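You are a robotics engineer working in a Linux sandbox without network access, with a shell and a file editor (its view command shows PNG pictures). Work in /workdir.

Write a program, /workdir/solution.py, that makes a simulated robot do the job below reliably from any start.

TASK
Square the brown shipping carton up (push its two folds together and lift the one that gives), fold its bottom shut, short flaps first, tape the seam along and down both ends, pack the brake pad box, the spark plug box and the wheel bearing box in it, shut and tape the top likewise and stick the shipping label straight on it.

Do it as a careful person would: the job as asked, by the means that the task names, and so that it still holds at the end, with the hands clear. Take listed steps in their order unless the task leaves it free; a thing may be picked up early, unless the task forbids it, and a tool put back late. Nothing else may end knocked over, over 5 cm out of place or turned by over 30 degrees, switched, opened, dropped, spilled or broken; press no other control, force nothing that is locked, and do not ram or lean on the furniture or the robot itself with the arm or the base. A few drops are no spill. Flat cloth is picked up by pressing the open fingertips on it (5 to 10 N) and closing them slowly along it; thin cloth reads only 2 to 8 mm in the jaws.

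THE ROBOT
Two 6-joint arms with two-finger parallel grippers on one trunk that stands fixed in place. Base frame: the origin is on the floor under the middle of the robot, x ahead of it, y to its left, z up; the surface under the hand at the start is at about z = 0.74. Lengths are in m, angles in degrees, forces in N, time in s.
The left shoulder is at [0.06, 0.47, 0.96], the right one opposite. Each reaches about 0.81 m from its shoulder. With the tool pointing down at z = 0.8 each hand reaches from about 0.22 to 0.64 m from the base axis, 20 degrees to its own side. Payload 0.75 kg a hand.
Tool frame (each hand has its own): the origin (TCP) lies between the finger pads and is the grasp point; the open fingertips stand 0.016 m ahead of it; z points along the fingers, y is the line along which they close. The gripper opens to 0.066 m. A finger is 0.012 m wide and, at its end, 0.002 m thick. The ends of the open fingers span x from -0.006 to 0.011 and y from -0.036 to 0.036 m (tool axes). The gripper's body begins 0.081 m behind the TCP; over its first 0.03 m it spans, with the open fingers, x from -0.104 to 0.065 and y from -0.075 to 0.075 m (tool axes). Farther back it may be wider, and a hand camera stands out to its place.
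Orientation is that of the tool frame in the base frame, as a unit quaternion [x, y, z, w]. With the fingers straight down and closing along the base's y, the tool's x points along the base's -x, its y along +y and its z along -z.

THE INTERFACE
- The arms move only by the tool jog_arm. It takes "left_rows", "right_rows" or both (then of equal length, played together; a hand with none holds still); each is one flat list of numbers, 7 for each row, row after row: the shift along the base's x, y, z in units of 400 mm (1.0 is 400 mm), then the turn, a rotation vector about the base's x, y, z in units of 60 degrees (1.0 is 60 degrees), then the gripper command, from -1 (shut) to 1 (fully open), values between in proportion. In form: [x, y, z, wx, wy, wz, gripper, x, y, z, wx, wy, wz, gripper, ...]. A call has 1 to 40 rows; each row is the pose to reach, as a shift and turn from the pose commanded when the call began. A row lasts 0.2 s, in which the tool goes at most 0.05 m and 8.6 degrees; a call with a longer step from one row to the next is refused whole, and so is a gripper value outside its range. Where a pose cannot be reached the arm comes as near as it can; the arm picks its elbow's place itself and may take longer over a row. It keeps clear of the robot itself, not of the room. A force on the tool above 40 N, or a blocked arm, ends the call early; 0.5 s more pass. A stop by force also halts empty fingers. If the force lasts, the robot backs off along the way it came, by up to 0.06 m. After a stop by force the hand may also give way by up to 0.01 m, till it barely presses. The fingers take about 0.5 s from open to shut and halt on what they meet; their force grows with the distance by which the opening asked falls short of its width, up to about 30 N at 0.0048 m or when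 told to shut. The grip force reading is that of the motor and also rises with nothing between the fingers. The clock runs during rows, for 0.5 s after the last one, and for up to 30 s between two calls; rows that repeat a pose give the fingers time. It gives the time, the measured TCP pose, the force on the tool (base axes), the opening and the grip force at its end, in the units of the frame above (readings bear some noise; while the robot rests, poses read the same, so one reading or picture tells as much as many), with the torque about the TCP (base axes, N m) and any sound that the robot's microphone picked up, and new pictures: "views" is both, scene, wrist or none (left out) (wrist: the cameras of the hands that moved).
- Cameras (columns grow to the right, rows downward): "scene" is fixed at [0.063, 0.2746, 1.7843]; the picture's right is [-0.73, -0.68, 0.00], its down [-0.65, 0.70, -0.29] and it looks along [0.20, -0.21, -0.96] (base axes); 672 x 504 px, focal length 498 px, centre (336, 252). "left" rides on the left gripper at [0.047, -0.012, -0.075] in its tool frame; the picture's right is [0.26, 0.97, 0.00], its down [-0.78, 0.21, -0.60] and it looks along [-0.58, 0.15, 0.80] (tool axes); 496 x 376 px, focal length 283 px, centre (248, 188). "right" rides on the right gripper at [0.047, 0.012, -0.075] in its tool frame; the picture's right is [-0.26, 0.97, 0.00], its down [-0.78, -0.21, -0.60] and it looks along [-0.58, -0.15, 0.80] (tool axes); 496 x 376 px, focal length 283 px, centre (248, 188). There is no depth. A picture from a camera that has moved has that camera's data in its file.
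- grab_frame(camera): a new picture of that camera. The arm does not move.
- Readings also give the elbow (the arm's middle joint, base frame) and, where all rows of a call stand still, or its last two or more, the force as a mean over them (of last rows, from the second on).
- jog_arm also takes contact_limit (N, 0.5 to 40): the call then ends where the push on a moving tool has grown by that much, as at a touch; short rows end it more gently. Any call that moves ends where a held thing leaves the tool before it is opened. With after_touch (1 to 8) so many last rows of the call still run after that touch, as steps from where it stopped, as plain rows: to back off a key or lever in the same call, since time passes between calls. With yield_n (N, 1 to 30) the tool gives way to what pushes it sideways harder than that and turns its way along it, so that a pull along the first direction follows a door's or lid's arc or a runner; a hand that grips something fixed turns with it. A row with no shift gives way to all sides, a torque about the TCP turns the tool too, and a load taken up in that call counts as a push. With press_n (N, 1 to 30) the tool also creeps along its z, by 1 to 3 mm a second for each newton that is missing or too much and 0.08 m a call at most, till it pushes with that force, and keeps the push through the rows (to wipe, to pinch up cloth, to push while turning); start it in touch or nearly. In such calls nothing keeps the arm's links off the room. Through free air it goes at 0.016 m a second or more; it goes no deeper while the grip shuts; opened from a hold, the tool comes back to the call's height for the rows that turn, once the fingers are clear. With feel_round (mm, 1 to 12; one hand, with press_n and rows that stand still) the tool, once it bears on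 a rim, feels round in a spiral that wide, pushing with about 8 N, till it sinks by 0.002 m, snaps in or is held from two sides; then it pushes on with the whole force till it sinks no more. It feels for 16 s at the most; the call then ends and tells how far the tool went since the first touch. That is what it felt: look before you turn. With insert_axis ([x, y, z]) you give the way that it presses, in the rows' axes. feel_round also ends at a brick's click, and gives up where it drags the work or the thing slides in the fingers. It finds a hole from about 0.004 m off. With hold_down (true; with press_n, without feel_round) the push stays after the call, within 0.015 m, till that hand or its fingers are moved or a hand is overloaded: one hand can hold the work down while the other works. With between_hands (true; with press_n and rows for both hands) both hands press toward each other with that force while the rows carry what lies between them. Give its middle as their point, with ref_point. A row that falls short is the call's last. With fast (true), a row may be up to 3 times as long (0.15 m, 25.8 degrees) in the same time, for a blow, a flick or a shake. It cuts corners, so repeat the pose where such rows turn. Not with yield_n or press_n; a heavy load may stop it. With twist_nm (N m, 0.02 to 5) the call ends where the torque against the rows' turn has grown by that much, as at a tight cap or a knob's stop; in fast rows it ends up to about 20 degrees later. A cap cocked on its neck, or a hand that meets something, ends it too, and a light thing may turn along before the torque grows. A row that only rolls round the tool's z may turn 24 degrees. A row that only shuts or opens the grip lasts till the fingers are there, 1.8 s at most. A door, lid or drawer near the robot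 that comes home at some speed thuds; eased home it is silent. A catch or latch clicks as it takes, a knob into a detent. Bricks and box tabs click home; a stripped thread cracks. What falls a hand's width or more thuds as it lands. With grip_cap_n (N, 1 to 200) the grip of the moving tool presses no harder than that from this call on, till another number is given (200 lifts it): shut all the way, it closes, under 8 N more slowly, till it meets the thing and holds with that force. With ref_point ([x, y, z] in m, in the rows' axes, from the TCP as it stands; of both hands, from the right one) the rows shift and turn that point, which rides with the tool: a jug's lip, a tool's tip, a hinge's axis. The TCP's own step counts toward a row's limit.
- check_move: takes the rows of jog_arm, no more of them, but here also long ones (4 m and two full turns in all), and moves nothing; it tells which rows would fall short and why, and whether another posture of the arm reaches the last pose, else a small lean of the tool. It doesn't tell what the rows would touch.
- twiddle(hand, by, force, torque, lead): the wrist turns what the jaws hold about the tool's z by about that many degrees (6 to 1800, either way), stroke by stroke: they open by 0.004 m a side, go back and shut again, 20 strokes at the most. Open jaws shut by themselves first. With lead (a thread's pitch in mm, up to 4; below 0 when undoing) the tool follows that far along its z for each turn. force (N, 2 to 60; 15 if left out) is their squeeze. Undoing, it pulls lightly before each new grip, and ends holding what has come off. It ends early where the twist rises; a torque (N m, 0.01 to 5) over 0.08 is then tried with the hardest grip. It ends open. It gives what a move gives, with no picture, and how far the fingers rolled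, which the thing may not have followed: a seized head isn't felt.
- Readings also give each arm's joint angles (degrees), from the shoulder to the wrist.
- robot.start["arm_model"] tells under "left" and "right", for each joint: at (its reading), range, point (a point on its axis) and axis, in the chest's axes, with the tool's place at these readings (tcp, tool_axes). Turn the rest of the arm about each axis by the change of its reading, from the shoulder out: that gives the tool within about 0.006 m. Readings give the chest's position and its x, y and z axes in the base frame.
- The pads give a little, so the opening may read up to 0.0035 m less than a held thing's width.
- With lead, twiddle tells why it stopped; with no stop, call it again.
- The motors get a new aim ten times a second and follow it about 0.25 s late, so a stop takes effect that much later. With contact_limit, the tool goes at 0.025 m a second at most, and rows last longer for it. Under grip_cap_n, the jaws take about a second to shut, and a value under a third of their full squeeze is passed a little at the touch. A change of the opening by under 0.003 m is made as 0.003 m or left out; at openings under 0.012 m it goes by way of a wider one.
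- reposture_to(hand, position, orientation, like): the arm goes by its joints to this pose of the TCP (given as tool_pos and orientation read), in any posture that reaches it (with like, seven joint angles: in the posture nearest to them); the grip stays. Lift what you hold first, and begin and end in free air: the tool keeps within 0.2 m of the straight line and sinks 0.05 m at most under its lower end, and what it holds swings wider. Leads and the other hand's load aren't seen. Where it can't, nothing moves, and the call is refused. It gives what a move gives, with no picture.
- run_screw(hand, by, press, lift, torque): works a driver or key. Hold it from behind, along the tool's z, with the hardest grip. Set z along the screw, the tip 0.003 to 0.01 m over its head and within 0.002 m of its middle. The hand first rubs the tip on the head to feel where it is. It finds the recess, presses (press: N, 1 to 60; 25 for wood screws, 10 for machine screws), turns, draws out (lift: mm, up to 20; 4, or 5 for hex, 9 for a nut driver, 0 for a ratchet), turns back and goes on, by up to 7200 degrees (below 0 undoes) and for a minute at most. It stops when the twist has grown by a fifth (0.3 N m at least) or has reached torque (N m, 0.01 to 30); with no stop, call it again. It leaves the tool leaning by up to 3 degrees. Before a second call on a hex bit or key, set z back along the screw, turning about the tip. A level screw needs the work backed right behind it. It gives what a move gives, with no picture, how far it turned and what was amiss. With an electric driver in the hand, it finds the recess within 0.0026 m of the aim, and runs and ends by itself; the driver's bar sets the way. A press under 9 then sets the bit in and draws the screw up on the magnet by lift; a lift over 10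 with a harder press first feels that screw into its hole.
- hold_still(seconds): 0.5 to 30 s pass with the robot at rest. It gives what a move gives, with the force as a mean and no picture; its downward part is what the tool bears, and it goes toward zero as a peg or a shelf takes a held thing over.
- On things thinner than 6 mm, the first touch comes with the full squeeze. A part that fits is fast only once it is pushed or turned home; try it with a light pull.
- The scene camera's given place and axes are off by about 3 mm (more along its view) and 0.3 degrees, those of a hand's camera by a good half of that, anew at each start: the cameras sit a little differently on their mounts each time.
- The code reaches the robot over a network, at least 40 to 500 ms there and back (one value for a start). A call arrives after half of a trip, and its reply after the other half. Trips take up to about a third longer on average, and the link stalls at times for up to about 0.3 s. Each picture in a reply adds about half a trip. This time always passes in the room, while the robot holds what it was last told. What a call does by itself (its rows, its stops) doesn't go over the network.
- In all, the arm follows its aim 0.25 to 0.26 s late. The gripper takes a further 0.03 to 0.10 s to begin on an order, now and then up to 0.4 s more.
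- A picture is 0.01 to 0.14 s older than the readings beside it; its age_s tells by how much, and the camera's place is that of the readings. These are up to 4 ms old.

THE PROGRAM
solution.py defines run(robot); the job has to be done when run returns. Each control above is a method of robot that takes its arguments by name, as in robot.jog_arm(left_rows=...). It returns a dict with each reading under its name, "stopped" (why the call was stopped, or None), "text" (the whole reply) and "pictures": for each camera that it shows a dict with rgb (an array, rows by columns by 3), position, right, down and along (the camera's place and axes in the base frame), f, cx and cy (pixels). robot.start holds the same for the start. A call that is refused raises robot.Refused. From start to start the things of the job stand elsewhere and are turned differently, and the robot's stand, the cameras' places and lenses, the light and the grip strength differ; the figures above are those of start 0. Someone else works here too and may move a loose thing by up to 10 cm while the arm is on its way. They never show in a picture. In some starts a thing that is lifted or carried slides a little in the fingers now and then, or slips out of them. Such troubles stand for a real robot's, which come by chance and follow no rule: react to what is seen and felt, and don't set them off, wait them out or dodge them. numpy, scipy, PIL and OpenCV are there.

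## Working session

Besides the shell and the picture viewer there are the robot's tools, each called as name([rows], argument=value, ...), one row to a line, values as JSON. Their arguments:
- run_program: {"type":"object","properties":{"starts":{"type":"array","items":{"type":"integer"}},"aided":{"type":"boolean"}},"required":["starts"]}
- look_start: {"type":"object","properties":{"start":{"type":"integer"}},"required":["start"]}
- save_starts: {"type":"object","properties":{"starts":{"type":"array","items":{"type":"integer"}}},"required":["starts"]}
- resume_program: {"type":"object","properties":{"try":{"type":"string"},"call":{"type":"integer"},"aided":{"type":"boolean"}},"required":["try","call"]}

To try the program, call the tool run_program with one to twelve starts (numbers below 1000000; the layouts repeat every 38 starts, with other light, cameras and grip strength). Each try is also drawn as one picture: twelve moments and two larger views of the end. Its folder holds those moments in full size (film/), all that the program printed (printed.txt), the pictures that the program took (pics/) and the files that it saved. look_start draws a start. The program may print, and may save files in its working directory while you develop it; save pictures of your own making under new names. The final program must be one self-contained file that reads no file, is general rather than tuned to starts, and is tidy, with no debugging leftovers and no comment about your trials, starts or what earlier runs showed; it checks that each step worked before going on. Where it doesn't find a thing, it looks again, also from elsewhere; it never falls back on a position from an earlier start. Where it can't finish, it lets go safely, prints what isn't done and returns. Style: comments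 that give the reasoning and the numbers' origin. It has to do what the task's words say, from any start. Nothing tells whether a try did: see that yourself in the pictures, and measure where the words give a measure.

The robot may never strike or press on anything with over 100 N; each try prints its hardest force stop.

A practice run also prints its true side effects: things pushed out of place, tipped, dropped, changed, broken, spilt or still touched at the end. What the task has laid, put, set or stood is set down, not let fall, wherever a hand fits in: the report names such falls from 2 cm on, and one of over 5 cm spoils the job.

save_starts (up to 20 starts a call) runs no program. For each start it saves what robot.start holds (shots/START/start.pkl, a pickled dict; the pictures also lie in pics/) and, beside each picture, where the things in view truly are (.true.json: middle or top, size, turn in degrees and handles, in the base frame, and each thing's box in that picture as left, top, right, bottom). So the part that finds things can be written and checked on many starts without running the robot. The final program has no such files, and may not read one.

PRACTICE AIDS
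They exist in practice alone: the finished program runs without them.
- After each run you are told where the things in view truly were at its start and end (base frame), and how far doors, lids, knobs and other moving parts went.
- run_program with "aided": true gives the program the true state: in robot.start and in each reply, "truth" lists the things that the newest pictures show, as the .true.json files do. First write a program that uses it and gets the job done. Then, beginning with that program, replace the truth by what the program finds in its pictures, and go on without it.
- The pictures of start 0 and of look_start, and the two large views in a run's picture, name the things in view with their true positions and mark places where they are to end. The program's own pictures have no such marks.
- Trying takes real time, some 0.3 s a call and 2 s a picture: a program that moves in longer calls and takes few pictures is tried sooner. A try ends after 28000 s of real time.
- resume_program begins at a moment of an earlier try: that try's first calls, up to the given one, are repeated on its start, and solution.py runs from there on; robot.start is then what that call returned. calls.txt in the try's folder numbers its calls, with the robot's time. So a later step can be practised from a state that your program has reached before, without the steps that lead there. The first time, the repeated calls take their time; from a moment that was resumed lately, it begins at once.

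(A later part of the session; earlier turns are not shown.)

```bash
cd /workdir && sed -n 1,520p src/p4_job.py
```

```text
# ------------------------------------------------------------------ the job

GUN_SEAT = tilt(0, 44, 180)     # the hand's orientation in the gun's frame, to within 10 degrees
# The short and the long flaps' angles from upright at the stages of shutting an end.
OPEN_FLAPS, SHORT_SHUT, HALF_BENT, RESTING, SHUT = (0, 0), (94, 0), (94, 26), (94, 53), (94, 90)
# Opening the carton: the angle of its walls, the left hand's lean, and the newtons along it and down,
# which balance its creases (0.42 N m in all) and its weight.
OPENING = [(2, 33, 0, 0), (2, 33, 14, 0), (8, 33, 14, 1), (16, 33, 13, 1.5), (22, 33, 12, 2), (32, 33, 9, 1.5),
           (44, 33, 7, 1), (56, 33, 6, 1), (68, 33, 5, 1.5), (80, 36, 4, 3), (92, 44, 3, 7)]


class Job:
    def __init__(self, robot):
        self.rig = Rig(robot)
        self.left, self.right = self.arms = self.rig.arms
        self.things = {}        # where the loose things were last seen
        self.taken_from = {}    # the poses in which boxes were picked up
        self.carton = self.work = self.edge = self.view = self.gun_home = self.seat = None
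        self.hinge, self.raised = BOTTOM_UP, (0, 0)

    def both(self, poses, steps, **options):
        """Move both hands through poses(*step), which gives a waypoint for each."""
        way = [poses(*step) for step in steps]
        self.rig.move({arm: [w[arm] for w in way] for arm in way[0]}, **{'touching': True, 'turn': 20, 'speed': 0.05, **options})

    def rise(self, height, *arms):
        self.rig.move({arm: (np.r_[arm.aim[0][:2], max(arm.aim[0][2], height)], None, None, np.zeros(3))
                       for arm in arms or self.arms})

    def park(self, *arms):
        """From here the arms hide nothing on the table from the scene camera."""
        poses = {arm: (np.array([0.22, 0.58 * arm.side, 1.06]), tilt(35 * arm.side, 0), OPEN) for arm in arms or self.arms}
        away = {arm: pose for arm, pose in poses.items() if np.linalg.norm(arm.pos - pose[0]) > 0.03}
        if away:
            self.rig.travel(away)

    def recover(self):
        for _ in range(3):
            try:
                return self.let_go()
            except (Trouble, self.rig.robot.Refused) as trouble:
                print(f'Trying to let go: {trouble}.')

    def let_go(self):
        """After trouble: back away from whatever the hands touch, and put down what they hold."""
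        rig, left, right = self.rig, self.left, self.right
        for arm in self.arms:
            if arm.width < 0.004 and arm.holding != 'label':
                arm.unload()
        empty = [arm for arm in self.arms if not arm.holding and arm.pos[2] < 1.04]
        rig.move({arm: [(arm.pos, arm.axes, min(arm.width + 0.025, OPEN), np.zeros(3)), (arm.pos, None)] for arm in empty}, touching=True, wait=3)
        rig.move({arm: (arm.pos - 0.025 * arm.axes[:, 2] + 0.005 * Z, None) for arm in empty}, speed=0.05)
        self.rise(TABLE + 0.32)
        if right.holding == 'gun':
            self.return_gun()
        for arm in self.arms:
            if arm.holding in BOXES:
                grip, axes = self.taken_from[arm.holding]
                rig.travel({arm: (grip + 0.06 * Z, axes)}, 0.18, 0)
                arm.unload()
                rig.lower(arm, (grip, axes))
                rig.grip(arm, OPEN)
                self.rise(TABLE + 0.25, arm)
        left.holding = None
        self.park()

    def nearer_arm(self, spot):
        return self.left if spot.centre[1] > 0 else self.right

    def obstacles(self, *but):
        return [block for name, spot in self.things.items() if name not in but for block in blocks(name, spot)]

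    # -------------------------------------------------------------- looking

    def scene(self):
        """A picture of the table with the arms out of the way."""
        self.park()
        self.view = View(self.rig.look())
        return self.view

    def confirm(self, carton):
        """If someone has moved the carton while the hands were on their way, the table shows where card was."""
        grid = carton, *[np.arange(-0.3, 0.3, 0.004)] * 2, TABLE
        card = self.view.plan(self.view.mask('card') * (self.view.tone[..., 2] > -0.9), *grid)
        now = View(self.rig.look())
        bared = ndimage.binary_erosion((card > 0.7) & (now.plan(now.mask('table'), *grid) > 0.7))
        print('bared', bared.sum())  # DEBUG
        if bared.sum() > 30:
            raise Trouble('the carton has been moved')

    def survey(self):
        view = self.scene()
        self.edge = find_table_edge(view)
        # Here both arms reach every step of the work, and the carton does not tip over the table's edge.
        self.work = Spot((max(0.35, self.edge + 0.095), 0.005), -21)
        for name in ('gun', 'label', *BOXES):
            self.locate(name, view)
        return view

    def locate(self, name, view=None):
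        """Where a loose thing is now. What the scene camera can't see is sought with the hands'
        cameras, beginning where the likeliest match was."""
        spot, share = find_thing(view or self.scene(), name)
        self.report(name, spot, share)  # DEBUG
        outlooks = [np.array([x, y * side, 1.05]) for x, y in ((0.3, 0.25), (0.42, 0.25), (0.3, 0.42), (0.42, 0.42)) for side in (1, -1)]
        outlooks.sort(key=lambda place: np.linalg.norm(place + 0.05 * X - spot.centre))
        while share < 0.5:
            if not outlooks:
                raise Trouble(f'the {name} is not to be seen')
            arm = self.left if outlooks[0][1] > 0 else self.right
            self.park(*(a for a in self.arms if a is not arm))
            self.rig.travel({arm: (outlooks.pop(0), tilt(0, -10), OPEN)})
            spot, share = find_thing(View(self.rig.look(arm.name)), name)
            self.report(name, spot, share)  # DEBUG
        self.things[name] = spot
        return spot

    def look_closely(self, arm, colours, bodies, point, rise=0.0):
        """Find a thing, given as its bodies where it is thought to be, with the camera of the hand that
        is about to take it. That cancels the errors of the scene camera and of the arm's readings.
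        Gives what to add to a point of the thing, and to its yaw, to get the hand's aim."""
        shift, turn, share = View(self.rig.look(arm.name)).fit_pose(colours, bodies, point, rise)
        if share < 0.5:
            raise Trouble('it is not where it was seen')
        return shift, turn

    def find_carton(self, *states, view=None):
        """The standing carton, with its flaps in one of these states."""
        view = view or self.scene()
        spot, corner, share = max((find_standing(view, self.carton, self.hinge, flaps) for flaps in states), key=lambda fit: fit[2])
        keep(view, carton_bodies(spot, corner, self.hinge, *states[0]))  # DEBUG
        self.report('carton', spot, share, corner)  # DEBUG
        if share < 0.45:        # a third of the outline may be lost against the table's rim and the floor
            raise Trouble('the carton does not stand as it should')
        self.carton = spot
        return spot

    # -------------------------------------------------------------- squaring

    def find_lying(self):
        spot, corner, share = find_lying(self.scene())
        self.report('lying', spot, share, corner)  # DEBUG
        if share < 0.5:
            raise Trouble('the carton is not to be seen on its side')
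        return spot, corner

    def calibrate(self, carton, corner):
        """The joints' readings are off by a few degrees, which puts a fingertip up to 2 cm from where it
        reads. Pictures of the flat carton with the wrist bent in different ways tell these errors, provided
        that the carton has stayed put meanwhile. Gives the carton as it is seen afterwards."""
        rig, middle, shots = self.rig, carton(HALF_WIDE * cos(corner), 0, TABLE), []
        for arm in self.arms:
            for toward, lean, roll in ((-60, 40, -90), (0, 60, 150), (60, 60, 150), (0, 40, -60)):
                axes = tilt(azimuth(middle - arm.shoulder) + arm.side * toward, lean, arm.side * roll)
                rig.travel({arm: at(middle, axes, np.array([-0.105, 0.03 * arm.side, 0.26]))})       # it shows between the fingertips
                rig.wait(0.5)
                shots.append((arm, arm.joints, View(rig.look(arm.name))))
            self.park()
        errors, shift, share = find_errors(shots, Spot(middle, carton.yaw).moved(-HALF_WIDE))
        after, corner = self.find_lying()
        print('errors', np.round(errors.ravel(), 1), np.round(1000 * shift[:2]), round(share, 2))  # DEBUG
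        if share < 0.45 or np.linalg.norm(after(HALF_WIDE * cos(corner), 0, TABLE) - middle) > 0.005:
            return after, corner
        for arm, error in zip(self.arms, errors):
            arm.correct(error)
        rig.scene_error = shift
        self.survey()
        return self.find_lying()

    def square(self):
        self.survey()
        carton, corner = self.find_lying()
        for _ in range(2):
            if corner < 15 and not self.left.errors.any():
                carton, corner = self.calibrate(carton, corner)
        for _ in range(2):
            goal = self.room_to_square(carton)
            if corner > 15 or goal is carton:
                break
            print('goal', goal)  # DEBUG
            self.slide_flat(carton, goal)
            carton, corner = self.find_lying()
        if corner < 15 and self.clear_folds(carton):
            carton, corner = self.find_lying()
        if corner < 76:
            self.push_open(carton, corner)
        if not 76 <= self.find_lying()[1] <= 108:
            raise Trouble('the carton does not stay open')

    def in_folds(self, carton, corner, lean, along=0, down=0, outside=0.0, raised=(0, 0), start=2):
        """Poses with a fingertip in the groove of each fold, pushing toward each other. The right hand is
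        open and hooks its outer finger under its fold. The left one is shut, to stay clear of the rising wall."""
        # The left hand needs room to lean, so it shoves the carton to the right while that is still easy.
        before, now = np.interp([start, corner], [20, 44], [0, np.clip(carton.centre[1] + 0.03, 0, 0.05)])
        low = carton(now - before - HALF_LONG, 0, TABLE + 0.002)
        high = low + 2 * HALF_LONG * carton.u + 2 * HALF_WIDE * (cos(corner) * carton.u + sin(corner) * Z) + 0.001 * Z
        low = low + 0.002 * (lean - OPENING[0][1]) * Z      # as it leans, it climbs the wall to keep its rail over the boxes
        poses = {}
        for arm, place, angle, up, opening in zip(self.arms, (low, high), (lean, 18), raised, (0.0, OPEN)):
            inward = arm.side * carton.u
            axes = tilt(azimuth(inward), angle, -90 * arm.side)
            poses[arm] = (*at(place - outside * inward + up * Z, axes, jaw(axes, -inward, 0, opening)), opening,
                          along * inward - down * (arm is self.right) * Z)
        return poses

    def hands_at_folds(self, y):
        """The hands' low points while they open a carton that lies so far to the left, in its frame."""
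        spot = Spot((0, y), 0)
        poses = [self.in_folds(spot, *OPENING[0], outside=0.02)] + [self.in_folds(spot, *step) for step in OPENING]
        points = np.vstack([hand_points(*pose) for both in poses for pose in both.values()]) - spot.centre
        return points[points[:, 2] < TABLE + 0.09]

    def room_to_square(self, carton):
        """The place near the flat carton's own at which the hands get at both folds."""
        obstacles, hands = self.obstacles(), functools.cache(self.hands_at_folds)
        farthest = max(0.56, carton.placed(FLAT_RIM)[:, 0].max())       # the leaflet's stand is beyond

        def cost(spot):
            rim = spot.placed(FLAT_RIM)
            short = (max(0, 0.012 - clearance(spot.placed(hands(spot.centre[1])), obstacles))
                     + max(0, 0.010 - clearance(np.vstack([rim, carton.toward(spot, 0.5).placed(FLAT_RIM)]), obstacles))
                     + max(0, rim[:, 0].max() - farthest) + max(0, self.edge - 0.02 - rim[:, 0].min()))
            awkward = max(0, 0.35 - spot.centre[0]) + max(0, abs(spot.centre[1] - 0.04) - 0.07)       # for the arms
            moved = np.linalg.norm(spot.centre - carton.centre) + 0.002 * abs(spot.yaw - carton.yaw)
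            return short + 0.3 * awkward + 0.03 * moved + 0.003 * (moved > 0) + 0.0005 * max(0, abs(spot.yaw + 90) - 10)

        self.cost = cost  # DEBUG
        return min([carton] + [Spot(carton.centre + [dx, dy, 0], yaw) for dx in np.arange(-5, 4) * 0.025
                               for dy in np.arange(-7, 8) * 0.012 for yaw in [carton.yaw, *range(-104, -75, 7)]], key=cost)

    def clear_folds(self, carton):
        """Move boxes off that are still in the hands' way. Tells whether there were any."""
        needed = carton.placed(self.hands_at_folds(carton.centre[1]))
        near = [name for name in BOXES if clearance(needed, blocks(name, self.things[name])) < 0.009]
        for name in near:
            self.slide_box(name, Block(carton.moved(HALF_WIDE), 2 * FLAT_SPAN, 2 * FLAT_DEPTH, TABLE + 0.02),
                           lambda spot: clearance(needed, blocks(name, spot)))
            self.locate(name)
        return bool(near)

    def slide_flat(self, start, goal):
        """The pads grip the board better than the table does, as long as the hands are upright."""
        def on_top(spot, height, newtons):
            return {arm: (*at(spot(HALF_WIDE - 0.12 * arm.side, 0, TABLE + height), tilt(spot.yaw + 90, 0)), OPEN, -newtons * Z)
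                    for arm in self.arms}

        self.rig.travel(on_top(start, 0.12, 0))
        self.confirm(start)
        self.rig.place(on_top(start, 0.03, 0))
        self.both(on_top, [(start, 0.01, 0), (start, 0.01, 6)], speed=0.03)
        self.both(on_top, [(goal, 0.01, 6), (goal, 0.01, 0), (goal, 0.03, 0)], speed=0.04, turn=10)
        self.rise(TABLE + 0.15)

    def push_open(self, carton, corner):
        """Push the folds together while lifting the right one, and lean the carton on past square,
        for its creases spring back by about 44 degrees."""
        rig, left, right = self.rig, self.left, self.right

        corner = 2 if corner < 15 else corner       # seen from above, the first degrees hardly show
        lean = np.interp(corner, *np.array(OPENING).T[:2])

        def beside(outside, raised):
            return self.in_folds(carton, corner, lean, 0, 0, outside, raised, corner)

        rig.travel(beside(0.02, (0.13 + 0.1 * sin(corner), 0.13)))
        self.confirm(carton)
        rig.place(beside(0.02, (0.015, 0.012)), speed=0.1)
        if corner == 2:     # where the fingertips read when they are on the table tells their true height
            rig.move(beside(0.02, (0.006, 0.006)), speed=0.02)
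            sinking = self.arms
            for height in np.arange(0.002, -0.02, -0.002):
                rig.move({arm: beside(0.02, (height, height))[arm] for arm in sinking}, speed=0.02, touching=True)
                sinking = [arm for arm in sinking if arm.lag()[2] > -0.0035]
            self.raised = [(arm.pos + arm.axes @ jaw(arm.axes, arm.side * Y, 0, arm.grip))[2] - TABLE for arm in self.arms]
            self.raised[1] -= np.clip(self.raised[1] / 2, 0, 0.003)     # too low, it still gets under its fold; too high, it misses
        print('table', np.round(self.raised, 4))  # DEBUG
        for outside in (0.016, 0.012, 0.008, 0.004):
            rig.move(beside(outside, self.raised), speed=0.02)

        def hold(*step):
            return self.in_folds(carton, *step, 0.002, self.raised, corner)

        def lean_on(*steps):
            poses = [hold(angle, 0, *newtons)[right] for angle, *newtons in steps]
            rig.move({right: [right.within_reach(*pose, about=jaw(pose[1], carton.u)) for pose in poses]}, speed=0.06, touching=True)

        for step in OPENING:
            if step[0] >= corner:
                self.both(hold, [step])
            if (right.lag() - left.lag()) @ carton.u > 0.028:
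                raise Trouble('the fingers have slipped off the folds')
            if step[0] in (22, 68, 92): self.check(step[0])  # DEBUG
        # From here on the push down keeps the carton from sliding, and the left hand is in the way.
        carton = carton.moved(-left.lag() @ carton.u)
        rig.move({left: (left.pos - 0.015 * carton.u + 0.025 * Z, None, None, np.zeros(3))}, speed=0.04, touching=True)
        self.check('off')  # DEBUG
        rig.move({left: [(left.aim[0] + 0.04 * Z, None), (left.aim[0] + 0.12 * Z - 0.075 * carton.u, None)]})
        for angle in (104, 112, 120, 128, 135):
            lean_on((angle, 1 + (angle < 120), 8))
            # The wall is a stiff strut: if it keeps the hand outside its arc, the carton lies farther left than thought.
            outside = -right.lag() @ (cos(angle) * carton.u + sin(angle) * Z)
            print('arc', round(1000 * outside))  # DEBUG
            if outside > 0.002:
                carton = carton.moved(outside * cos(angle) / (cos(angle) ** 2 + 0.05))
        self.check('deep')  # DEBUG
        rig.wait(20)
        lean_on((122, 2, 6), (110, 2, 5), (98, 1, 4), (86, 1, 2), (76, 0, 0))
        self.check('back')  # DEBUG
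        self.rise(TABLE + 0.24)

    def stand_up(self):
        """A quarter turn between the hands sets the carton on its top flaps. Lying crosswise on the
        walls, the jaws also keep the open carton from shearing."""
        view = self.scene()
        lying, corner, share = find_lying(view)
        if self.carton is None or share > find_standing(view, self.carton, self.hinge, OPEN_FLAPS)[2]:
            if corner < 70:
                self.square()
                lying, corner = self.find_lying()
            start, end = lying.moved(0.1 * cos(corner), -0.021, 90), Spot((self.work.centre[0] + 0.07, -0.025), 0)
            self.carton = end.moved(-0.054, 0, -90)
            self.quarter_turn(HALF_LONG, (start, 0.14, 3), (end, 0.161, 3), (-45, 45), 90, OPEN)
        self.find_carton(OPEN_FLAPS)

    # -------------------------------------------------------------- flaps

    def set_creases(self):
        """A crease has taken all the set that it will after some 12 seconds."""
        if min(arm.lag()[2] for arm in self.arms) < -0.012:
            raise Trouble('the flaps do not go down')
        self.rig.wait(14)

    def fold_short_flaps(self):
        """Both at once, so that the pushes cancel. A level push would shear the carton, whose
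        corners are softer than the flaps' creases, so the fold is begun from above: the sloping
        back of a finger slides down the flap's edge. A crease springs back by 44 degrees, so the
        flaps are held well below level, or the long flaps would jam on them."""
        carton, rig, hinge = self.find_carton(OPEN_FLAPS, SHORT_SHUT), self.rig, self.hinge

        def hands(angle, lean, back=0.0, newtons=4, gap=BOARD):
            """With back, the flap's edge lies that far up the finger; else the tip is on its face.
            The hands' rails pass each other only if the jaws are open or the hands lean outward."""
            poses, opening = {}, OPEN * (angle < 55)
            for arm in self.arms:
                out = -arm.side * carton.u
                point, normal = on_flap(carton, out, hinge, angle, FLAP if back else 0.055, gap)
                # Slanted by 13 degrees, the lump on the hand's side passes inside the upright long flap.
                axes = rot(carton.u, 13) @ tilt(azimuth(-out), lean, -90 * arm.side)
                push = -newtons * (unit(out + Z) if back else normal)
                poses[arm] = (*at(point, axes, jaw(axes, -out, back, opening)), opening, push)
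            return poses

        plough = [(0, -12, 0.010, 0), (5, -12, 0.014, 3), (15, -12, 0.020, 3), (25, -12, 0.025, 3), (36, -12, 0, 3)]
        press = [(55, 12), (72, 16), (90, 17), (106, 16), (122, 14), (138, 9), (153, 2)]
        start = hands(0, -12, 0.01, 0, 0.02)
        rig.travel({arm: [(start[arm][0] + 0.04 * Z, start[arm][1], OPEN)] + [hands(*s)[arm] for s in press] for arm in self.arms})
        self.confirm(carton)
        rig.place(start, speed=0.08)
        self.both(hands, plough, speed=0.025)
        self.check('plough')  # DEBUG
        self.both(hands, press[:1], turn=10)
        self.check('shut')  # DEBUG
        self.both(hands, press[1:] + [(*press[-1], 0, 7)])      # till the fingers' backs lie on the creases
        self.check('deep')  # DEBUG
        self.set_creases()
        self.both(hands, [(*s, 0, 0) for s in press[-2:0:-1]], speed=0.08)
        self.rise(hinge + FLAP + 0.05)
        self.check('short done')  # DEBUG

    def fold_long_flaps(self):
        """Both at once with the shut fingertips, and held shut long enough for the creases to set.
        They spring back to about 50 degrees, from where one hand can press both down."""
        carton, rig, hinge = self.find_carton(SHORT_SHUT, HALF_BENT, RESTING), self.rig, self.hinge
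        extra = {arm: np.zeros(3) for arm in self.arms}

        def hands(angle, radius, share=1.0, gap=BOARD):
            poses = {}
            for arm in self.arms:
                out = arm.side * carton.v
                point, normal = on_flap(carton, out, hinge, angle, radius, gap)
                axes = tilt(azimuth(-out) + 40 * (arm is self.left), np.interp(angle, [55, 82], [45, 50]))
                edge = TIP - 0.006 * np.clip(5 * axes[:, 0] @ normal, -1, 1) * X
                moment = 0.4 * min(angle / 44, 1)       # N m, as a crease resists
                poses[arm] = (*at(point, axes, edge), 0.0, share * (extra[arm] - moment / radius * normal))
            return poses

        steps = [(10, 0.066), (20, 0.065), (30, 0.064), (42, 0.063), (55, 0.062), (70, 0.061), (82, 0.060), (90, 0.060)]
        rig.travel({arm: [hands(0, 0.125, 0, 0.035)[arm]] + [hands(*s)[arm] for s in steps] for arm in self.arms})
        self.confirm(carton)
        rig.place(hands(0, 0.066, 0, 0.024), speed=0.08)
        self.both(hands, [(0, 0.066)], speed=0.02)
        for step in steps:
            self.both(hands, [step], speed=0.03 if step[0] < 60 else 0.05)
            if step[0] in (55, 90): self.check(step[0])  # DEBUG
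            for arm in self.arms:       # creases differ: add the push that the hand's lag shows to be missing
                extra[arm] += 0.6 * np.linalg.solve(arm.give() + 0.001 * np.eye(3), arm.lag())
        self.set_creases()
        self.both(hands, [(80, 0.06, 0.6), (65, 0.06, 0.25), (50, 0.06, 0), (30, 0.06, 0), (30, 0.075, 0, 0.03)])
        self.rise(hinge + FLAP + 0.05)
        self.check('long done')  # DEBUG

    # -------------------------------------------------------------- turning the carton

    def bring_to_work(self):
        """Pinch a long flap and move the carton by it. The hands reach the long flaps and the seam
        only when the seam points away from the robot."""
        rig, hand = self.rig, self.right

        def pinch(carton, height, opening):
            return carton(0, -HALF_WIDE, self.hinge + height), tilt(carton.yaw + 180, 22), opening

        for _ in range(3):
            start = self.find_carton(OPEN_FLAPS)
            if np.linalg.norm(start.centre - self.work.centre) < 0.016 and abs(start.yaw - self.work.yaw) < 5:
                return
            # Dragging shears the carton; going a little too far and back undoes that.
            way = [pinch(start.toward(self.work, f), 0.0685, 0.0) for f in [*np.linspace(0, 1.2, 13), 1]]
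            rig.travel({hand: [pinch(start, 0.135, OPEN)] + way})
            self.confirm(start)
            rig.place({hand: pinch(start, 0.0675, OPEN)}, speed=0.08)
            rig.grip(hand, 0)
            rig.move({hand: way}, turn=20, speed=0.05, touching=True)
            rig.grip(hand, 0.04)
            self.rise(self.hinge + 0.135, hand)
            self.carton = self.work
        self.find_carton(OPEN_FLAPS)

    def quarter_turn(self, half, first, last, rolls, by, left_opening):
        """Clamp the carton between the hands, turn it and set it down. First and last are the grip's
        spot and height and the hands' pitch. The hands are never quite square to the walls: with
        their jaws parallel, only one fingertip of each may touch, and the carton would swing between
        these two. So the jaws lie crosswise, or one hand is shut."""
        def clamp(share, lift=0.0, gap=0.0, newtons=0):
            grip, pitch, poses = first[0].toward(last[0], share), first[2] + share * (last[2] - first[2]), {}
            # Following this height, the edge over which the carton tips stays level.
            height = TABLE + first[1] * cos(90 * share) + last[1] * sin(90 * share) + lift
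            for arm, roll, opening in zip(self.arms, rolls, (left_opening, OPEN)):
                out = arm.side * grip.v
                axes = rot(grip.v, roll + by * share) @ tilt(azimuth(-out), 90)
                axes = rot(grip.u, arm.side * pitch) @ axes
                poses[arm] = (*at(grip(0, 0, height) + (half + BOARD + gap) * out, axes), opening, -newtons * out)
            return poses

        turn = [(share, 0.022, 0, 9) for share in np.linspace(0, 1, 7)]
        self.rig.travel({arm: [clamp(0, 0.12, 0.03)[arm]] + [clamp(*step)[arm] for step in turn] for arm in self.arms})
        self.confirm(first[0])
        self.rig.place(clamp(0, 0, 0.025))
        self.both(clamp, [(0,), (0, 0, 0, 9)], speed=0.03)
        self.check('clamped')  # DEBUG
        self.both(clamp, turn, speed=0.06, turn=25)
        self.check('turned')  # DEBUG
        lift = self.rig.set_down(lambda lift: clamp(1, lift, 0, 9), (0.007, 0, -0.008))
        self.both(clamp, [(1, lift), (1, lift + 0.008, 0.03)], speed=0.03)
        self.check('quarter')  # DEBUG
        self.rise(TABLE + 0.32)

    def turn_over(self):
        """Two quarter turns about the carton's width, with a look and a new grip in between.
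        What shows of the tape on top tells how far the carton has got: all of it, its end, or none."""
        for _ in range(5):
            view = self.scene()
            on_end, end_fit = find_on_end(view, self.work)
            flat, _, flat_fit = find_standing(view, self.work, BOTTOM_UP, SHUT)
            print('fits', end_fit, flat_fit)  # DEBUG
            if flat_fit > 0.5 and taped(view, flat, -0.11, 0.11, BOTTOM_UP + BOARD) > 0.85:
                self.quarter_turn(HALF_WIDE, (flat.moved(0.015), 0.148, 3), (self.work.moved(-0.025, 0, 12), 0.139, 3), (45, 45), -90, 0.0)
            elif end_fit > 0.5 and taped(view, on_end, -0.083, -0.055, TABLE + 2 * (HALF_LONG + BOARD)) > 0.85:
                # This grip ends at the walls' rim, as high as it can be, for the hands to stay off the table.
                self.quarter_turn(HALF_WIDE, (on_end, 0.145, 2), (self.work.moved(-0.021, 0, 3), 0.0955, 11), (90, 90), -90, 0.0)
            else:
                self.hinge, self.carton = UPRIGHT, self.work
                self.find_carton(OPEN_FLAPS, view=view)
                return
        raise Trouble('the carton does not turn over')

    # -------------------------------------------------------------- tape

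    def take_gun(self):
        """The gun's weight may turn it in the jaws till its handle rests on the hand's body, with the hand leaning
        some 50 degrees to it. The hand takes it leaning as far as the platform allows, so that it swings little.
        The wrist is all but straight here, so the hand goes up and down by the shoulder and elbow alone."""
        rig, hand, gun = self.rig, self.right, self.locate('gun')
        grip = gun(*GUN_GRIP[:2], GUN_MIDDLE + GUN_GRIP[2])
        axes = tilt(gun.yaw, np.interp(grip[0], [0.3, 0.375], [17, 38]), 180)
        rig.travel({hand: (grip, axes)}, 0.2, 0.055)
        side = upper_side(View(rig.look('right')), gun)
        if side in ('edge', 'plate') and self.gun_home:
            self.turn_gun_over(gun, side == 'edge')
            raise Trouble('the gun had to be turned the right way up first')
        shift, turn = self.look_closely(hand, ['red'], gun_bodies(*gun.centre[:2], gun.yaw), grip)
        grip, axes = grip + shift, rot(Z, turn) @ axes
        rig.place({hand: hand.over(grip, axes, 0.04)}, speed=0.1)
        rig.lower(hand, (grip, axes))
        rig.grip(hand, 0)
        if abs(hand.width - 0.022) > 0.004:
            raise Trouble('the hand missed the handle')
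        self.gun_home = self.gun_home or Spot(np.maximum(grip[:2], [0.362, -1]), gun.yaw + turn)      # nearer, the hand meets the platform
        hand.holding = 'gun'
        rig.move({hand: (*hand.over(grip, axes, 0.06), None, 3 * Z)}, speed=0.05, touching=True)
        hand.push = np.zeros(3)
        self.seat, hand.contact = GUN_SEAT, GUN_SEAT.T @ (GUN_ROLLER - GUN_GRIP)
        hand.load, hand.load_at = GUN_WEIGHT, GUN_SEAT.T @ (0.03 * X - GUN_GRIP)
        rig.hoist(hand, 0.26)

    def turn_gun_over(self, gun, on_edge):
        """A gun that has slipped out of the hand may land on its hub or its edge, with the end of its handle on
        the table. Lifted by that end it swings down, and it is laid out again the other way, in its own place."""
        rig, hand, width = self.rig, self.right, 0.028 if on_edge else 0.022
        handle = cuboid(gun.moved(-0.089, -0.017), 0.128, width, TABLE + 0.002, TABLE + 0.03)
        grip = gun(GUN_END, GUN_GRIP[1], TABLE + 0.021)
        rig.travel({hand: (grip, tilt(gun.yaw, 0, 180))}, 0.12)
        shift, turn = self.look_closely(hand, ['red'], [handle], grip)
        grip, axes = grip + shift, tilt(gun.yaw + turn, 0, 180)
        rig.place({hand: (grip + 0.04 * Z, axes, width + 0.022)}, speed=0.1)
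        rig.lower(hand, (grip, axes))
        rig.grip(hand, 0)
        self.check('gripped', 'scene', 'gun')  # DEBUG
        rig.move({hand: (gun(0, GUN_GRIP[1], TABLE + 0.35), None)}, speed=0.08)
```

```bash
cd /workdir && sed -n 520,1016p src/p4_job.py
```

```text
        rig.move({hand: (gun(0, GUN_GRIP[1], TABLE + 0.35), None)}, speed=0.08)
        self.check('hanging', 'scene', 'gun')  # DEBUG
        if hand.width < 0.01:
            raise Trouble('the hand has lost the handle')

        def over(along, height, lean, roll=0):
            home = self.gun_home
            return home(GUN_END - GUN_GRIP[0] + along, 0, GUN_MIDDLE + height), rot(home.u, roll) @ tilt(home.yaw, lean)

        # Leaning the hand swings it past the plumb line. Its head then stays put while the hand comes down round it.
        way = [over(0.16, 0.32, 0), over(0.16, 0.32, 40), over(0.16, 0.28, 40), over(0.08, 0.245, 40), over(0, 0.18, 20), over(0, 0.05, 0)]
        grip, axes = over(0, 0.02, 0, 55) if on_edge else over(0, 0.005, 0)
        rig.travel({hand: way})
        rig.move({hand: way + [(grip, axes)]}, speed=0.06, turn=25, touching=True)
        self.check('laid', 'scene', 'gun')  # DEBUG
        rig.grip(hand, OPEN)
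        rig.move({hand: (grip - 0.08 * axes[:, 2], None)}, speed=0.05)

    def return_gun(self):
        rig, hand, grip, axes = self.rig, self.right, self.gun_home(0, 0, GUN_MIDDLE + GUN_GRIP[2]), rot(Z, self.gun_home.yaw) @ GUN_SEAT
        rig.travel({hand: (grip, axes)}, 0.32, 0.06)
        rig.place({hand: hand.over(grip, axes, 0.03)}, speed=0.1)
        hand.unload()
        rig.set_down(lambda height: {hand: (grip + height * Z, axes)}, (0.007, 0.002, -0.003))
        rig.grip(hand, OPEN)
        rig.hoist(hand, 0.2)

    def tape_seam(self):
        """A strip that has gone wrong is taped over when this is tried again."""
        strip = Strip(self, self.find_carton(RESTING, SHUT))
        self.take_gun()
        try:
            strip.lay()
        finally:
            strip.withdraw()
        self.recover()
        self.check('returned', 'scene', 'gun')  # DEBUG
        carton, top = self.find_carton(SHUT), self.hinge + BOARD
        self.show_tape(self.view)  # DEBUG
        if taped(self.view, carton, -0.112, 0.112, top) < 0.97:
            raise Trouble('the tape does not cover the seam')

    # -------------------------------------------------------------- packing

    def grasp_for(self, name, box, carton):
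        """The most room that can be left round the hand, and the grip's spot and shift along the box for that."""
        length, width, _ = BOXES[name]
        arm, obstacles, choices = self.nearer_arm(box), self.obstacles(name) + PLATFORM + [carton], []
        for turn in range(0, 360, 90 if length == width else 180):
            for shift in (0, -0.012, 0.012):
                spot = box.moved(0, 0, turn).moved(shift)
                poses = [(spot(0, 0, TABLE + height), tilt(spot.yaw, 0), min(width + 0.016, OPEN)) for height in (0.024, 0.05, 0.08, 0.14)]
                room = clearance(np.vstack([hand_points(*pose) for pose in poses]), obstacles)
                twist = abs(wrap(spot.yaw - azimuth(box.centre - arm.shoulder)))
                choices.append((min(room, 0.012) - 0.2 * abs(shift) - twist * 1e-5 - (twist > 160), room, spot, shift))
        return max(choices, key=lambda c: c[0])[1:]

    def slide_box(self, name, carton, room_at):
        """Draw a box to where it has or leaves more room, with the fingertips on its top."""
        rig, box, (length, width, height) = self.rig, self.things[name], BOXES[name]
        arm, obstacles = self.nearer_arm(box), self.obstacles(name) + PLATFORM + [carton]

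        def on_top(spot, above=0.0, newtons=0):
            """Near the platform, the hand leans away from it as far as the pads still grip."""
            axes = rot(Y, np.interp(box.centre[0], [0.25, 0.29], [11, 0])) @ tilt(spot.yaw, 0)
            return (*at(spot(0, 0, TABLE + height + above), axes), 0.0, -newtons * Z)

        def room(spot):
            return (min(clearance(hand_points(*on_top(spot)), obstacles), 0.015) - 0.1 * np.linalg.norm(spot.centre - box.centre)
                    - 1e-5 * abs(wrap(spot.yaw - azimuth(box.centre - arm.shoulder))))

        def merit(shift):
            path = np.vstack([cuboid(Spot(box.centre + f * shift, box.yaw), length, width, TABLE, TABLE) for f in (0.3, 0.6, 1)])
            return (min(room_at(Spot(box.centre + shift, box.yaw)), 0.02) + 2 * min(clearance(path, obstacles), 0.005)
                    + min(path[:, 0].min() - self.edge, 0) - 0.05 * np.linalg.norm(shift))

        press = max((box.moved(along * length, across * width, turn) for along in (0, -0.2, 0.2) for across in (0, -0.2, 0.2)
                     for turn in range(0, 360, 30)), key=room)
        shift = max((distance * heading(a) for distance in (0.025, 0.05) for a in range(0, 360, 30)), key=merit)
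        goal = Spot(press.centre + shift, press.yaw)
        print('slide box', box, press, np.round(shift, 3), room(press), merit(shift))  # DEBUG
        rig.travel({arm: on_top(press, 0.2)})
        rig.place({arm: on_top(press, 0.02)})
        rig.move({arm: [on_top(press), on_top(press, 0, 4), on_top(goal, 0, 4), on_top(goal), on_top(goal, 0.02)]}, speed=0.03, touching=True)
        self.rise(1.0, arm)

    def pack(self, name, side, floor):
        """The hand's rail (0.15 m) only just fits across the carton (0.17 m). Leaning the hand
        sideways puts the box down beside the middle, so that there is room for two rows."""
        rig, (length, width, height) = self.rig, BOXES[name]
        for slides_left in (2, 1, 0):
            carton = self.find_carton(OPEN_FLAPS)
            if self.is_packed(name):
                return
            box = self.locate(name, self.view)
            arm, walls = self.nearer_arm(box), Block(carton, 2 * HALF_LONG + 0.01, 2 * HALF_WIDE + 0.01, UPRIGHT + FLAP)
            room, spot, along = self.grasp_for(name, box, walls)
            print('grasp', arm.name, round(room, 3), spot, along)  # DEBUG
            if room > 0.004 or not slides_left:
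                break
            self.slide_box(name, walls, lambda place: self.grasp_for(name, place, walls)[0])
        grip, axes, opening = spot(0, 0, TABLE + 0.024), tilt(spot.yaw, 0), min(width + 0.016, OPEN)
        self.park(*(a for a in self.arms if a is not arm))
        rig.travel({arm: [(grip + 0.22 * Z, axes, OPEN), (grip, axes)]})
        rig.place({arm: (grip + 0.075 * Z, axes)})
        shift, turn = self.look_closely(arm, [BOX_COLOURS[name], 'white'], [cuboid(box, length, width, TABLE, TABLE + height)], grip)
        grip, axes = grip + shift, rot(Z, turn) @ axes
        rig.place({arm: (grip + 0.035 * Z, axes, opening)}, speed=0.08)
        rig.lower(arm, (grip, axes))
        rig.grip(arm, 0, 12)
        print(name, arm.width)  # DEBUG
        if abs(arm.width - width) > 0.005:
            raise Trouble('the hand missed the box')
        arm.holding, self.taken_from[name] = name, (grip, axes)
        rig.move({arm: (grip + 0.22 * Z, axes)})
        axes = rot(carton.u, side * 20) @ tilt(carton.yaw, 0)
        low = floor + 0.024 * cos(20) + width / 2 * sin(20)

        def inside(level, aside=0.0):
            """The rail's low end passes the one flap's edge at 0.88 m, its high end the other's at 0.83 m."""
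            across = np.interp(level, [0.8, 0.812, 0.84, 0.865], [0.032, 0.02, 0.02, 0.038])
            return carton(along - 0.003, side * (across + aside), level), axes

        rig.travel({arm: [inside(0.985), inside(low)]})
        self.confirm(carton)
        rig.place({arm: inside(0.97)})
        aside = 0.0
        for level in np.arange(0.895, 0.805, -0.012):
            for tries_left in (2, 1, 0):
                rig.move({arm: inside(level, aside)}, speed=0.05, touching=True)
                if arm.lag()[2] > -0.014:
                    break
                print('BLOCKED', level, arm.lag())  # DEBUG
                if not tries_left:
                    raise Trouble('the hand does not get into the carton')
                aside += 0.012 if level > 0.84 else -0.012
                rig.move({arm: [(arm.pos + 0.015 * Z, None), (inside(level, aside)[0] + 0.035 * Z, None)]}, speed=0.05)
        rig.move({arm: inside(low - 0.005, aside)}, speed=0.05, touching=True)
        self.check('down', arm.name, name)  # DEBUG
        arm.holding = None
        rig.grip(arm, OPEN)
        rig.move({arm: [inside(level, aside) for level in (0.825, 0.84, 0.865, 0.985)]}, speed=0.08)
        self.check('packed', arm.name, 'box')  # DEBUG
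        self.find_carton(OPEN_FLAPS)
        if not self.is_packed(name):
            raise Trouble('the box does not lie in the carton')

    def is_packed(self, name):
        """Whether the box's colour shows inside the carton, where the walls may hide it from the scene camera."""
        def shows(view):
            plan = view.plan(view.mask(BOX_COLOURS[name]), self.carton, np.arange(-0.1, 0.1, 0.002), np.arange(-0.075, 0.075, 0.002), FLOOR + 0.03)
            print('inside', name, round(np.sum(plan > 0.6) * 0.002 ** 2 / np.prod(BOXES[name][:2]), 2))  # DEBUG
            return np.sum(plan > 0.6) * 0.002 ** 2 > 0.2 * np.prod(BOXES[name][:2])

        shows(self.view)  # DEBUG
        if name not in self.taken_from:
            return False
        if not shows(self.view):
            self.rig.travel({self.left: (self.carton(-0.02, 0, 1.02), tilt(self.carton.yaw, -20), OPEN)})
            if not shows(View(self.rig.look('left'))):
                return False
        del self.things[name]
        return True

    # -------------------------------------------------------------- the label

    def stick_label(self):
        """Pinch the end that stands out over the feeder, lay the other end on a long flap, and hold
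        it there with the right hand while the left one comes off the glue. Then wipe it down."""
        rig, left, right, top, shelf = self.rig, self.left, self.right, UPRIGHT + BOARD, TABLE + FEEDER[2]
        carton, label = self.find_carton(SHUT), self.locate('label', self.view)

        def hold(spot, along, height, opening=None):
            """The hand comes from a little aside, where the wrist is clear of its ends and of the platform."""
            return (*at(spot(along, 0, height), tilt(spot.yaw, 65, 90) @ rot(Y, 15)), opening)

        rig.travel({left: [hold(label, -0.1, shelf + 0.2, OPEN), hold(label, -0.046, shelf)]})
        rig.place({left: hold(label, -0.1, shelf + 0.025)}, speed=0.1)
        shift, turn = self.look_closely(left, ['white'], [cuboid(label, *LABEL, shelf, shelf)], label(0, 0, shelf), 0.003)
        # From this low, the bright label looks a little larger than it is, and so 7 mm nearer.
        label, shelf = Spot(label.centre + shift, label.yaw + turn).moved(0.007), shelf + shift[2]
        rig.place({left: hold(label, -0.085, shelf, 0.03)}, speed=0.08)
        rig.place({left: hold(label, -0.046, shelf)}, speed=0.04)
        rig.grip(left, 0)
        left.holding = 'label'
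        rig.move({left: [hold(label, -0.04, shelf + 0.03), hold(label, -0.02, shelf + 0.08), hold(label, -0.02, shelf + 0.15)]},
                 speed=0.05, touching=True)
        self.check('lifted', 'scene', 'label')  # DEBUG
        goal = carton.moved(0, 0.042)
        rig.travel({left: hold(goal, -0.017, top + 0.12)})
        rig.place({left: hold(goal, -0.017, top + 0.095)})
        self.check('hover', 'scene', 'ship')  # DEBUG
        # The label hangs at 45 degrees; its far end stays put while the hand sinks round it.
        rig.move({left: [hold(goal, -0.017, top + 0.07), hold(goal, -0.03, top + 0.052), hold(goal, -0.032, top + 0.049)]},
                 speed=0.03, touching=True)

        def dab(across, height, newtons=0):
            return (*at(goal(0.04, across, top + height), tilt(carton.yaw + 120, 20 - 220 * across)), 0.0, -newtons * Z)

        def wipe(along, opening, height=0.0, newtons=0):
            return (*at(goal(along, 0, top + height), tilt(carton.yaw, 35), TIP + 0.004 * X), opening, -newtons * Z)

        rig.travel({right: dab(0, 0.09)})
        rig.move({right: [dab(0, 0.012), dab(0, 0, 4)]}, speed=0.04, touching=True)
        self.check('dab', 'scene', 'ship')  # DEBUG
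        left.holding = None
        rig.grip(left, 0.014)
        rig.move({left: [hold(goal, -0.075, top + 0.048), hold(goal, -0.10, top + 0.09)]}, speed=0.03, touching=True)
        rig.move({right: [dab(0, 0), dab(0, 0.025), dab(-0.1, 0.025), dab(-0.1, 0.008), dab(-0.1, 0, 10)]}, speed=0.05, touching=True)
        rig.travel({left: wipe(0.03, 0.016, 0.07)})
        for opening in (0.016, 0.05):
            rig.move({left: [wipe(0.03, opening, 0.03)]})
            rig.move({left: [wipe(0.045, opening, 0.01), wipe(0.045, opening, 0, 3), wipe(-0.055, opening, 0, 3), wipe(-0.055, opening),
                             wipe(-0.055, opening, 0.03)]}, speed=0.04, touching=True)
            self.check('wiped', 'scene', 'ship')  # DEBUG
        rig.move({right: [dab(-0.1, 0), dab(-0.1, 0.03)]}, speed=0.05)
        self.rise(top + 0.12)
        carton = self.find_carton(SHUT)
        self.check('end', 'scene', 'ship')  # DEBUG
        stuck, share = find_stuck_label(self.view, goal, top)
        print('label', np.round(1000 * (stuck.centre - carton.centre) @ carton.axes), round(stuck.yaw - carton.yaw, 1), round(share, 2))  # DEBUG
        if share < 0.5:
            raise Trouble('the label does not lie on the carton')
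        if abs(stuck.yaw - carton.yaw) > 6:
            print(f'The label is {abs(stuck.yaw - carton.yaw):.0f} degrees askew.')

    def steps(self):
        return [('square the carton up', self.square),
                ('stand it up', self.stand_up),
                ('turn it', self.bring_to_work),
                ("fold the bottom's short flaps", self.fold_short_flaps),
                ("fold the bottom's long flaps", self.fold_long_flaps),
                ('tape the bottom', self.tape_seam),
                ('turn the carton over', self.turn_over),
                ('set it straight', self.bring_to_work),
                ('pack the brake pad box', lambda: self.pack('brake pad box', -1, FLOOR)),
                ('pack the spark plug box', lambda: self.pack('spark plug box', 1, FLOOR)),
                ('pack the wheel bearing box', lambda: self.pack('wheel bearing box', 1, FLOOR + BOXES['spark plug box'][2])),
                ("fold the top's short flaps", self.fold_short_flaps),
                ("fold the top's long flaps", self.fold_long_flaps),
                ('tape the top', self.tape_seam),
                ('stick the label on', self.stick_label)]


class Strip:
    """One strip of tape: up the far wall, along the seam and down the near wall, while the left hand
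    holds the flaps down. The tape takes hold from about 5 N on a wall and 9 N on the springy top, with
    the roller square to the card and within some 15 mm of the seam. It is heard to rip off the roll
    every 26 mm, and to snap when it is cut. The gun is a long lever on the arm's errors, so the left
    hand's camera has to tell where the roller is."""

    END = HALF_LONG + BOARD + ROLLER_RADIUS     # where the roller's axis is when it runs on a wall
    STEEP = 63                                  # with less rake, the blade is near the wall; with more, the hand meets the platform

    def __init__(self, job, carton):
        self.job, self.rig, self.left, self.right, self.carton = job, job.rig, job.left, job.right, carton
        self.top = job.hinge + BOARD
        self.upright = np.c_[-Z, carton.u, -carton.v]       # the gun's axes with its handle straight up
        self.off = np.zeros(3)      # what to add to the roller's place to get the arm's aim
        self.lean = 0               # of the handle, to the right
        self.aside = 0.0            # how far left of the seam the roller is aimed
        self.camera = None          # the left camera's pose while that hand stands astride the seam

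    def pressing(self, along, across, height, axes, opening, newtons):
        return (*at(self.carton(along, across, self.top + height), axes, TIP + 0.004 * X), opening, -newtons * Z)

    def astride(self, height, newtons=0):
        return self.pressing(-0.03 - height / 2, 0, height, tilt(self.carton.yaw, 38), OPEN, newtons)

    def beside(self, height, newtons=0):
        return self.pressing(-0.03, 0.06, height, tilt(self.carton.yaw - 50, 45), 0.0, newtons)

    def behind(self, height, newtons=0):
        return self.pressing(-0.06, 0, height, rot(self.carton.u, -6) @ tilt(self.carton.yaw - 180, 24), OPEN, newtons)

    def roller(self, along, height, rake, forward=0, down=0):
        """Rake: how far the handle leans ahead of the roller, from upright."""
        axes = self.upright @ rot(Z, rake) @ rot(Y, self.lean) @ self.job.seat
        pose = at(self.carton(along, self.aside, self.top + height) + self.off, axes, self.right.contact)
        return self.right.within_reach(*pose, None, forward * self.carton.u - down * Z, about=self.right.contact)

    def roll(self, *steps, speed=0.03, wait=0):
        """Gives what was heard on the way."""
        before = len(self.rig.heard)
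        self.rig.move({self.right: [self.roller(*step) for step in steps]}, speed=speed, turn=15, touching=True, wait=wait)
        self.true = self.job.check_gun(steps[-1], self.top)  # DEBUG
        return self.rig.heard[before:]

    def check_whole(self):
        if 'snap' in self.rig.heard:
            raise Trouble('the tape has torn')

    def hover(self, *step, speed=0.05):
        self.rig.place({self.right: self.roller(*step)}, within=0.002, speed=speed)

    def feel(self, direction):
        """Take the surface to be where the roller has come to rest."""
        self.off -= direction * (self.right.lag() @ direction)

    def seen(self, place, swing):
        """The roller is at this place, and the gun has swung to the left by this angle about its grip."""
        pivot = self.job.seat.T @ rot(Y, swing) @ self.job.seat
        self.job.seat, self.right.contact = self.job.seat @ pivot.T, pivot @ self.right.contact
        self.off = self.right.point() - place

    def picture(self, ahead):
        card = corners(np.arange(-3, 4) * 0.006 - (0.02 if ahead > 0 else 0.06), [-0.034, -0.03, 0.03, 0.034], [self.top])
        return View(self.rig.look('left'), self.carton.placed(card))

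    def view(self, ahead):
        view = self.picture(ahead)
        DATA.append(dict(picture=self.rig.last['pictures']['left'], carton=(*self.carton.centre[:2], self.carton.yaw), top=self.top, ahead=ahead))  # DEBUG
        if not any(view.settle_on(self.carton, self.top, ahead, taped) for taped in ((False, True) if ahead > 0 else (True,))):
            raise Trouble('the seam is not where it should be')
        return view

    def roller_ahead(self, view):
        return find_swing(view, self.right.pos - self.off, self.right.axes @ self.job.seat.T)

    def sight_ahead(self):
        """Tells how far the roller was beside the seam."""
        self.hover(0.125, 0.04, 0, speed=0.15)
        self.job.check_gun('sight', self.top)  # DEBUG
        view = self.view(1)
        self.camera = view.eye, view.axes
        place, swing, share = self.roller_ahead(view)
        if share < 0.4:
            return np.inf
        self.seen(place, swing)
        return abs((place - self.carton.centre) @ self.carton.v)

    def steer(self):
        """Under load the roller creeps off the seam by up to 13 mm. It takes some 20 mm of its way
        to follow the hand back, so only a part of that is made up at a time."""
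        view = self.picture(1)
        view.eye, view.axes = self.camera       # the gun now hides the end of the carton
        place, _, share = self.roller_ahead(view)
        if share > 0.4:
            self.aside -= 0.7 * np.clip((place - self.carton.centre) @ self.carton.v - 0.0015, -0.015, 0.015)
        print('steer %.0f -> %.0f' % (1000 * (place - self.carton.centre) @ self.carton.v, 1000 * self.aside))  # DEBUG

    def sight_back(self, aside):
        """On the way here the handle keeps to the seam and the roller swings off it. Afterwards
        the roller runs that far aside to the left."""
        self.hover(-0.16, 0.014, self.STEEP)
        true = self.job.check_gun('back', self.top)  # DEBUG
        thought = self.right.point() - self.off
        place, match = find_roller(self.view(-1), self.carton, thought)
        print('roller', np.round(1000 * (place - self.carton(0, 0, self.top)) @ self.carton.axes), round(match, 2))  # DEBUG
        DATA[-1].update(true=true, thought=thought)  # DEBUG
        if match < 0.6:
            raise Trouble('the roller is not to be seen')
        place = place - aside * self.carton.v
        self.seen(place, math.degrees((place - thought) @ self.carton.v / (GUN_ROLLER - GUN_GRIP)[0]))

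    def lay(self):
        rig, left, right, end = self.rig, self.left, self.right, self.END
        rig.travel({right: [self.roller(0.125, 0.12, 0), self.roller(end, 0, 0), self.roller(0, 0, 9), self.roller(-end, -0.05, self.STEEP)]})
        if abs(right.width - 0.022) > 0.002:
            raise Trouble('the gun has slid in the hand')
        rig.travel({left: self.astride(0.12)})
        self.job.confirm(self.carton)
        rig.place({left: self.astride(0.055)}, speed=0.1)
        rig.move({left: [self.astride(0.035, 1), self.astride(0, 12), self.astride(0, 18)]}, speed=0.03, touching=True)
        self.sight_ahead()
        if not any(self.sight_ahead() < 0.008 for _ in range(3)):
            raise Trouble('the gun does not sit in the hand as it should')
        self.far_wall()
        self.seam()
        rig.move({left: [self.beside(0), self.beside(0.05)]}, speed=0.06)
        rig.travel({left: [self.behind(0.05), self.behind(0)]})
        rig.move({left: [self.behind(0.006), self.behind(0, 16)]}, speed=0.04, touching=True)
        self.near_wall()

    def withdraw(self):
        """From wherever the hands are. The carton is held till the gun is off it."""
        rig, left, right, carton = self.rig, self.left, self.right, self.carton
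        along, _, height = (right.point() - self.off - carton(0, 0, self.top)) @ carton.axes
        back = 0.03 * np.sign(along) * (abs(along) > 0.11 and height < 0.01) * carton.u
        lift = max(0.05 - height, 0) * Z
        rig.move({right: [(right.pos, None, None, np.zeros(3)), (right.pos + back, None), (right.pos + back + lift, None)]}, speed=0.05, touching=True)
        rig.move({left: [(left.pos, None, None, np.zeros(3)), (left.pos + 0.08 * Z, None)]}, speed=0.06)
        self.job.park(left)
        rig.move({right: self.roller(max(along, -self.END), 0.1, 20)})

    def far_wall(self):
        """The gun must not move back, or it tears the tape off; coming from below takes up the joints' slack."""
        end = self.END
        self.rig.move({self.right: [self.roller(end + 0.035, 0.03, 0), self.roller(end + 0.035, -0.064, 0)]}, speed=0.1)
        self.hover(end + 0.02, -0.048, 0)
        self.roll((end + 0.018, -0.047, 0))
        self.off[2] += max(self.right.lag()[2], 0)
        self.rig.heard.clear()
        for newtons, height in ((3, -0.047), (5, -0.045), (6.5, -0.043), (8, -0.04), (9, -0.036)):
            if 'rip' in self.roll((end, height, 0, -newtons), speed=0.02, wait=2):
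                break
        else:
            raise Trouble('the tape does not take hold')
        self.roll((end, 0.0, 0, -np.clip(newtons + 1, 6, 8)), (end, 0.012, 0, -3), (end - 0.005, 0.03, 3))
        self.check_whole()

    def seam(self):
        """At a rake of 9 degrees, the roller lies under the grip; at others, this load twists the handle in the jaws."""
        rig, left, right, carton = self.rig, self.left, self.right, self.carton

        def go(along):
            self.aside += 0.001     # on average, the roller creeps to the right
            self.roll((along, 0.008, 9, -2, 9))
            self.check_whole()
            if right.lag()[2] > 0.015:
                raise Trouble('the roller has left the seam')
            self.feel(Z)

        # The gun can swing to the right in the jaws, but not to the left, where it rests on the hand.
        # So it leans the safe way by a little.
        self.lean = 4
        # On the corner itself, the roller would prise the jaws open; from 40 mm past it, the tape would tear.
        self.roll((0.111, 0.03, 9))
        self.roll((0.109, 0.008, 9, -1, 9))
        for along in (0.085, 0.055):
            go(along)
            self.steer()
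        rig.move({left: [self.astride(0), self.astride(0.045)]}, speed=0.05)
        rig.move({left: [self.beside(0.045), self.beside(0.002)]}, speed=0.06)
        rig.move({left: self.beside(0, 16)}, touching=True)
        for along in (0.0, -0.05, -0.085):
            go(along)
        on_top = right.point()[2]
        for along in np.arange(-0.095, -0.15, -0.007):     # till it runs off the top, with its axis at -0.13
            self.roll((along, 0.007, 9, -1, 9))
            if right.point()[2] < on_top - 0.006:
                break
        self.feel(carton.u)
        self.off += (along + 0.13) * carton.u - 0.003 * carton.v
        self.aside = 0.0
        self.roll((-0.135, 0.014, 9))
        self.lean = 0
        self.roll((-0.152, 0.014, 30), (-0.16, 0.014, self.STEEP))
        self.check_whole()

    def near_wall(self):
        """The wall's push twists the handle and prises the jaws apart by some 1.5 mm. For each of
        these, the roller sinks by 9 mm and swings as far to the right."""
        right, end, loose = self.right, self.END, self.right.width

        def twist():
            return right.width - loose

        for _ in range(3):
            for _ in range(2):
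                self.sight_back(np.clip(0.005 - 9 * twist(), 0, 0.005))
            heard, height, newtons, sunk, laid = [], -0.006, 3, twist(), 0.0
            self.hover(-0.155, height, self.STEEP)
            self.check_whole()
            while 'snap' not in heard and height - 9 * (twist() - sunk) > (-0.046 if laid > 0.028 else -0.058 if heard else -0.04):
                heard += self.roll((-end, height, self.STEEP, newtons))
                self.feel(self.carton.u)
                if self.rig.heard:
                    laid = 9 * (twist() - sunk) - height
                if newtons >= 5 or twist() > 0.0016:
                    height -= 0.008
                if twist() > 0.0022:
                    newtons = max(newtons - 1, 4)
                elif newtons < (5 if heard else 7):
                    newtons += 1
            if heard:
                break
            self.roll((-end, height, self.STEEP), (-end - 0.025, height, self.STEEP), (-end - 0.025, 0.014, self.STEEP))
        # Brought upright, the gun sets its blade on the tape, 25 mm behind the roller.
        for rake in (self.STEEP, 54, 46, 38, 30):
            if 'snap' in heard:
                break
            heard += self.roll((-end, height, rake, 5 if rake > 40 else 7.5))
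        self.roll((-end, height, rake), (-end - 0.03, height, 35))
        print('laid', laid)  # DEBUG
        if laid < 0.028:        # at the last rip; the tape goes on for up to 26 mm more
            raise Trouble('the tape does not reach down the near end')


def run(robot):
    """Each step begins by looking at how things stand, so it can simply be tried again."""
    job = Job(robot)
    steps = job.steps()
    for done, (what, step) in enumerate(steps):
        print('=====', what, job.rig.time)  # DEBUG
        for _ in range(6):
            try:
                step()
                break
            except (Trouble, robot.Refused) as trouble:
                print(f'Trying to {what}: {trouble}.')
                job.check('trouble', 'scene', 'box', 'gun', 'ship')  # DEBUG
                job.recover()
        else:
            print('Not done: ' + '; '.join(what for what, _ in steps[done:]) + '.')
            return
    print('All done.')
```

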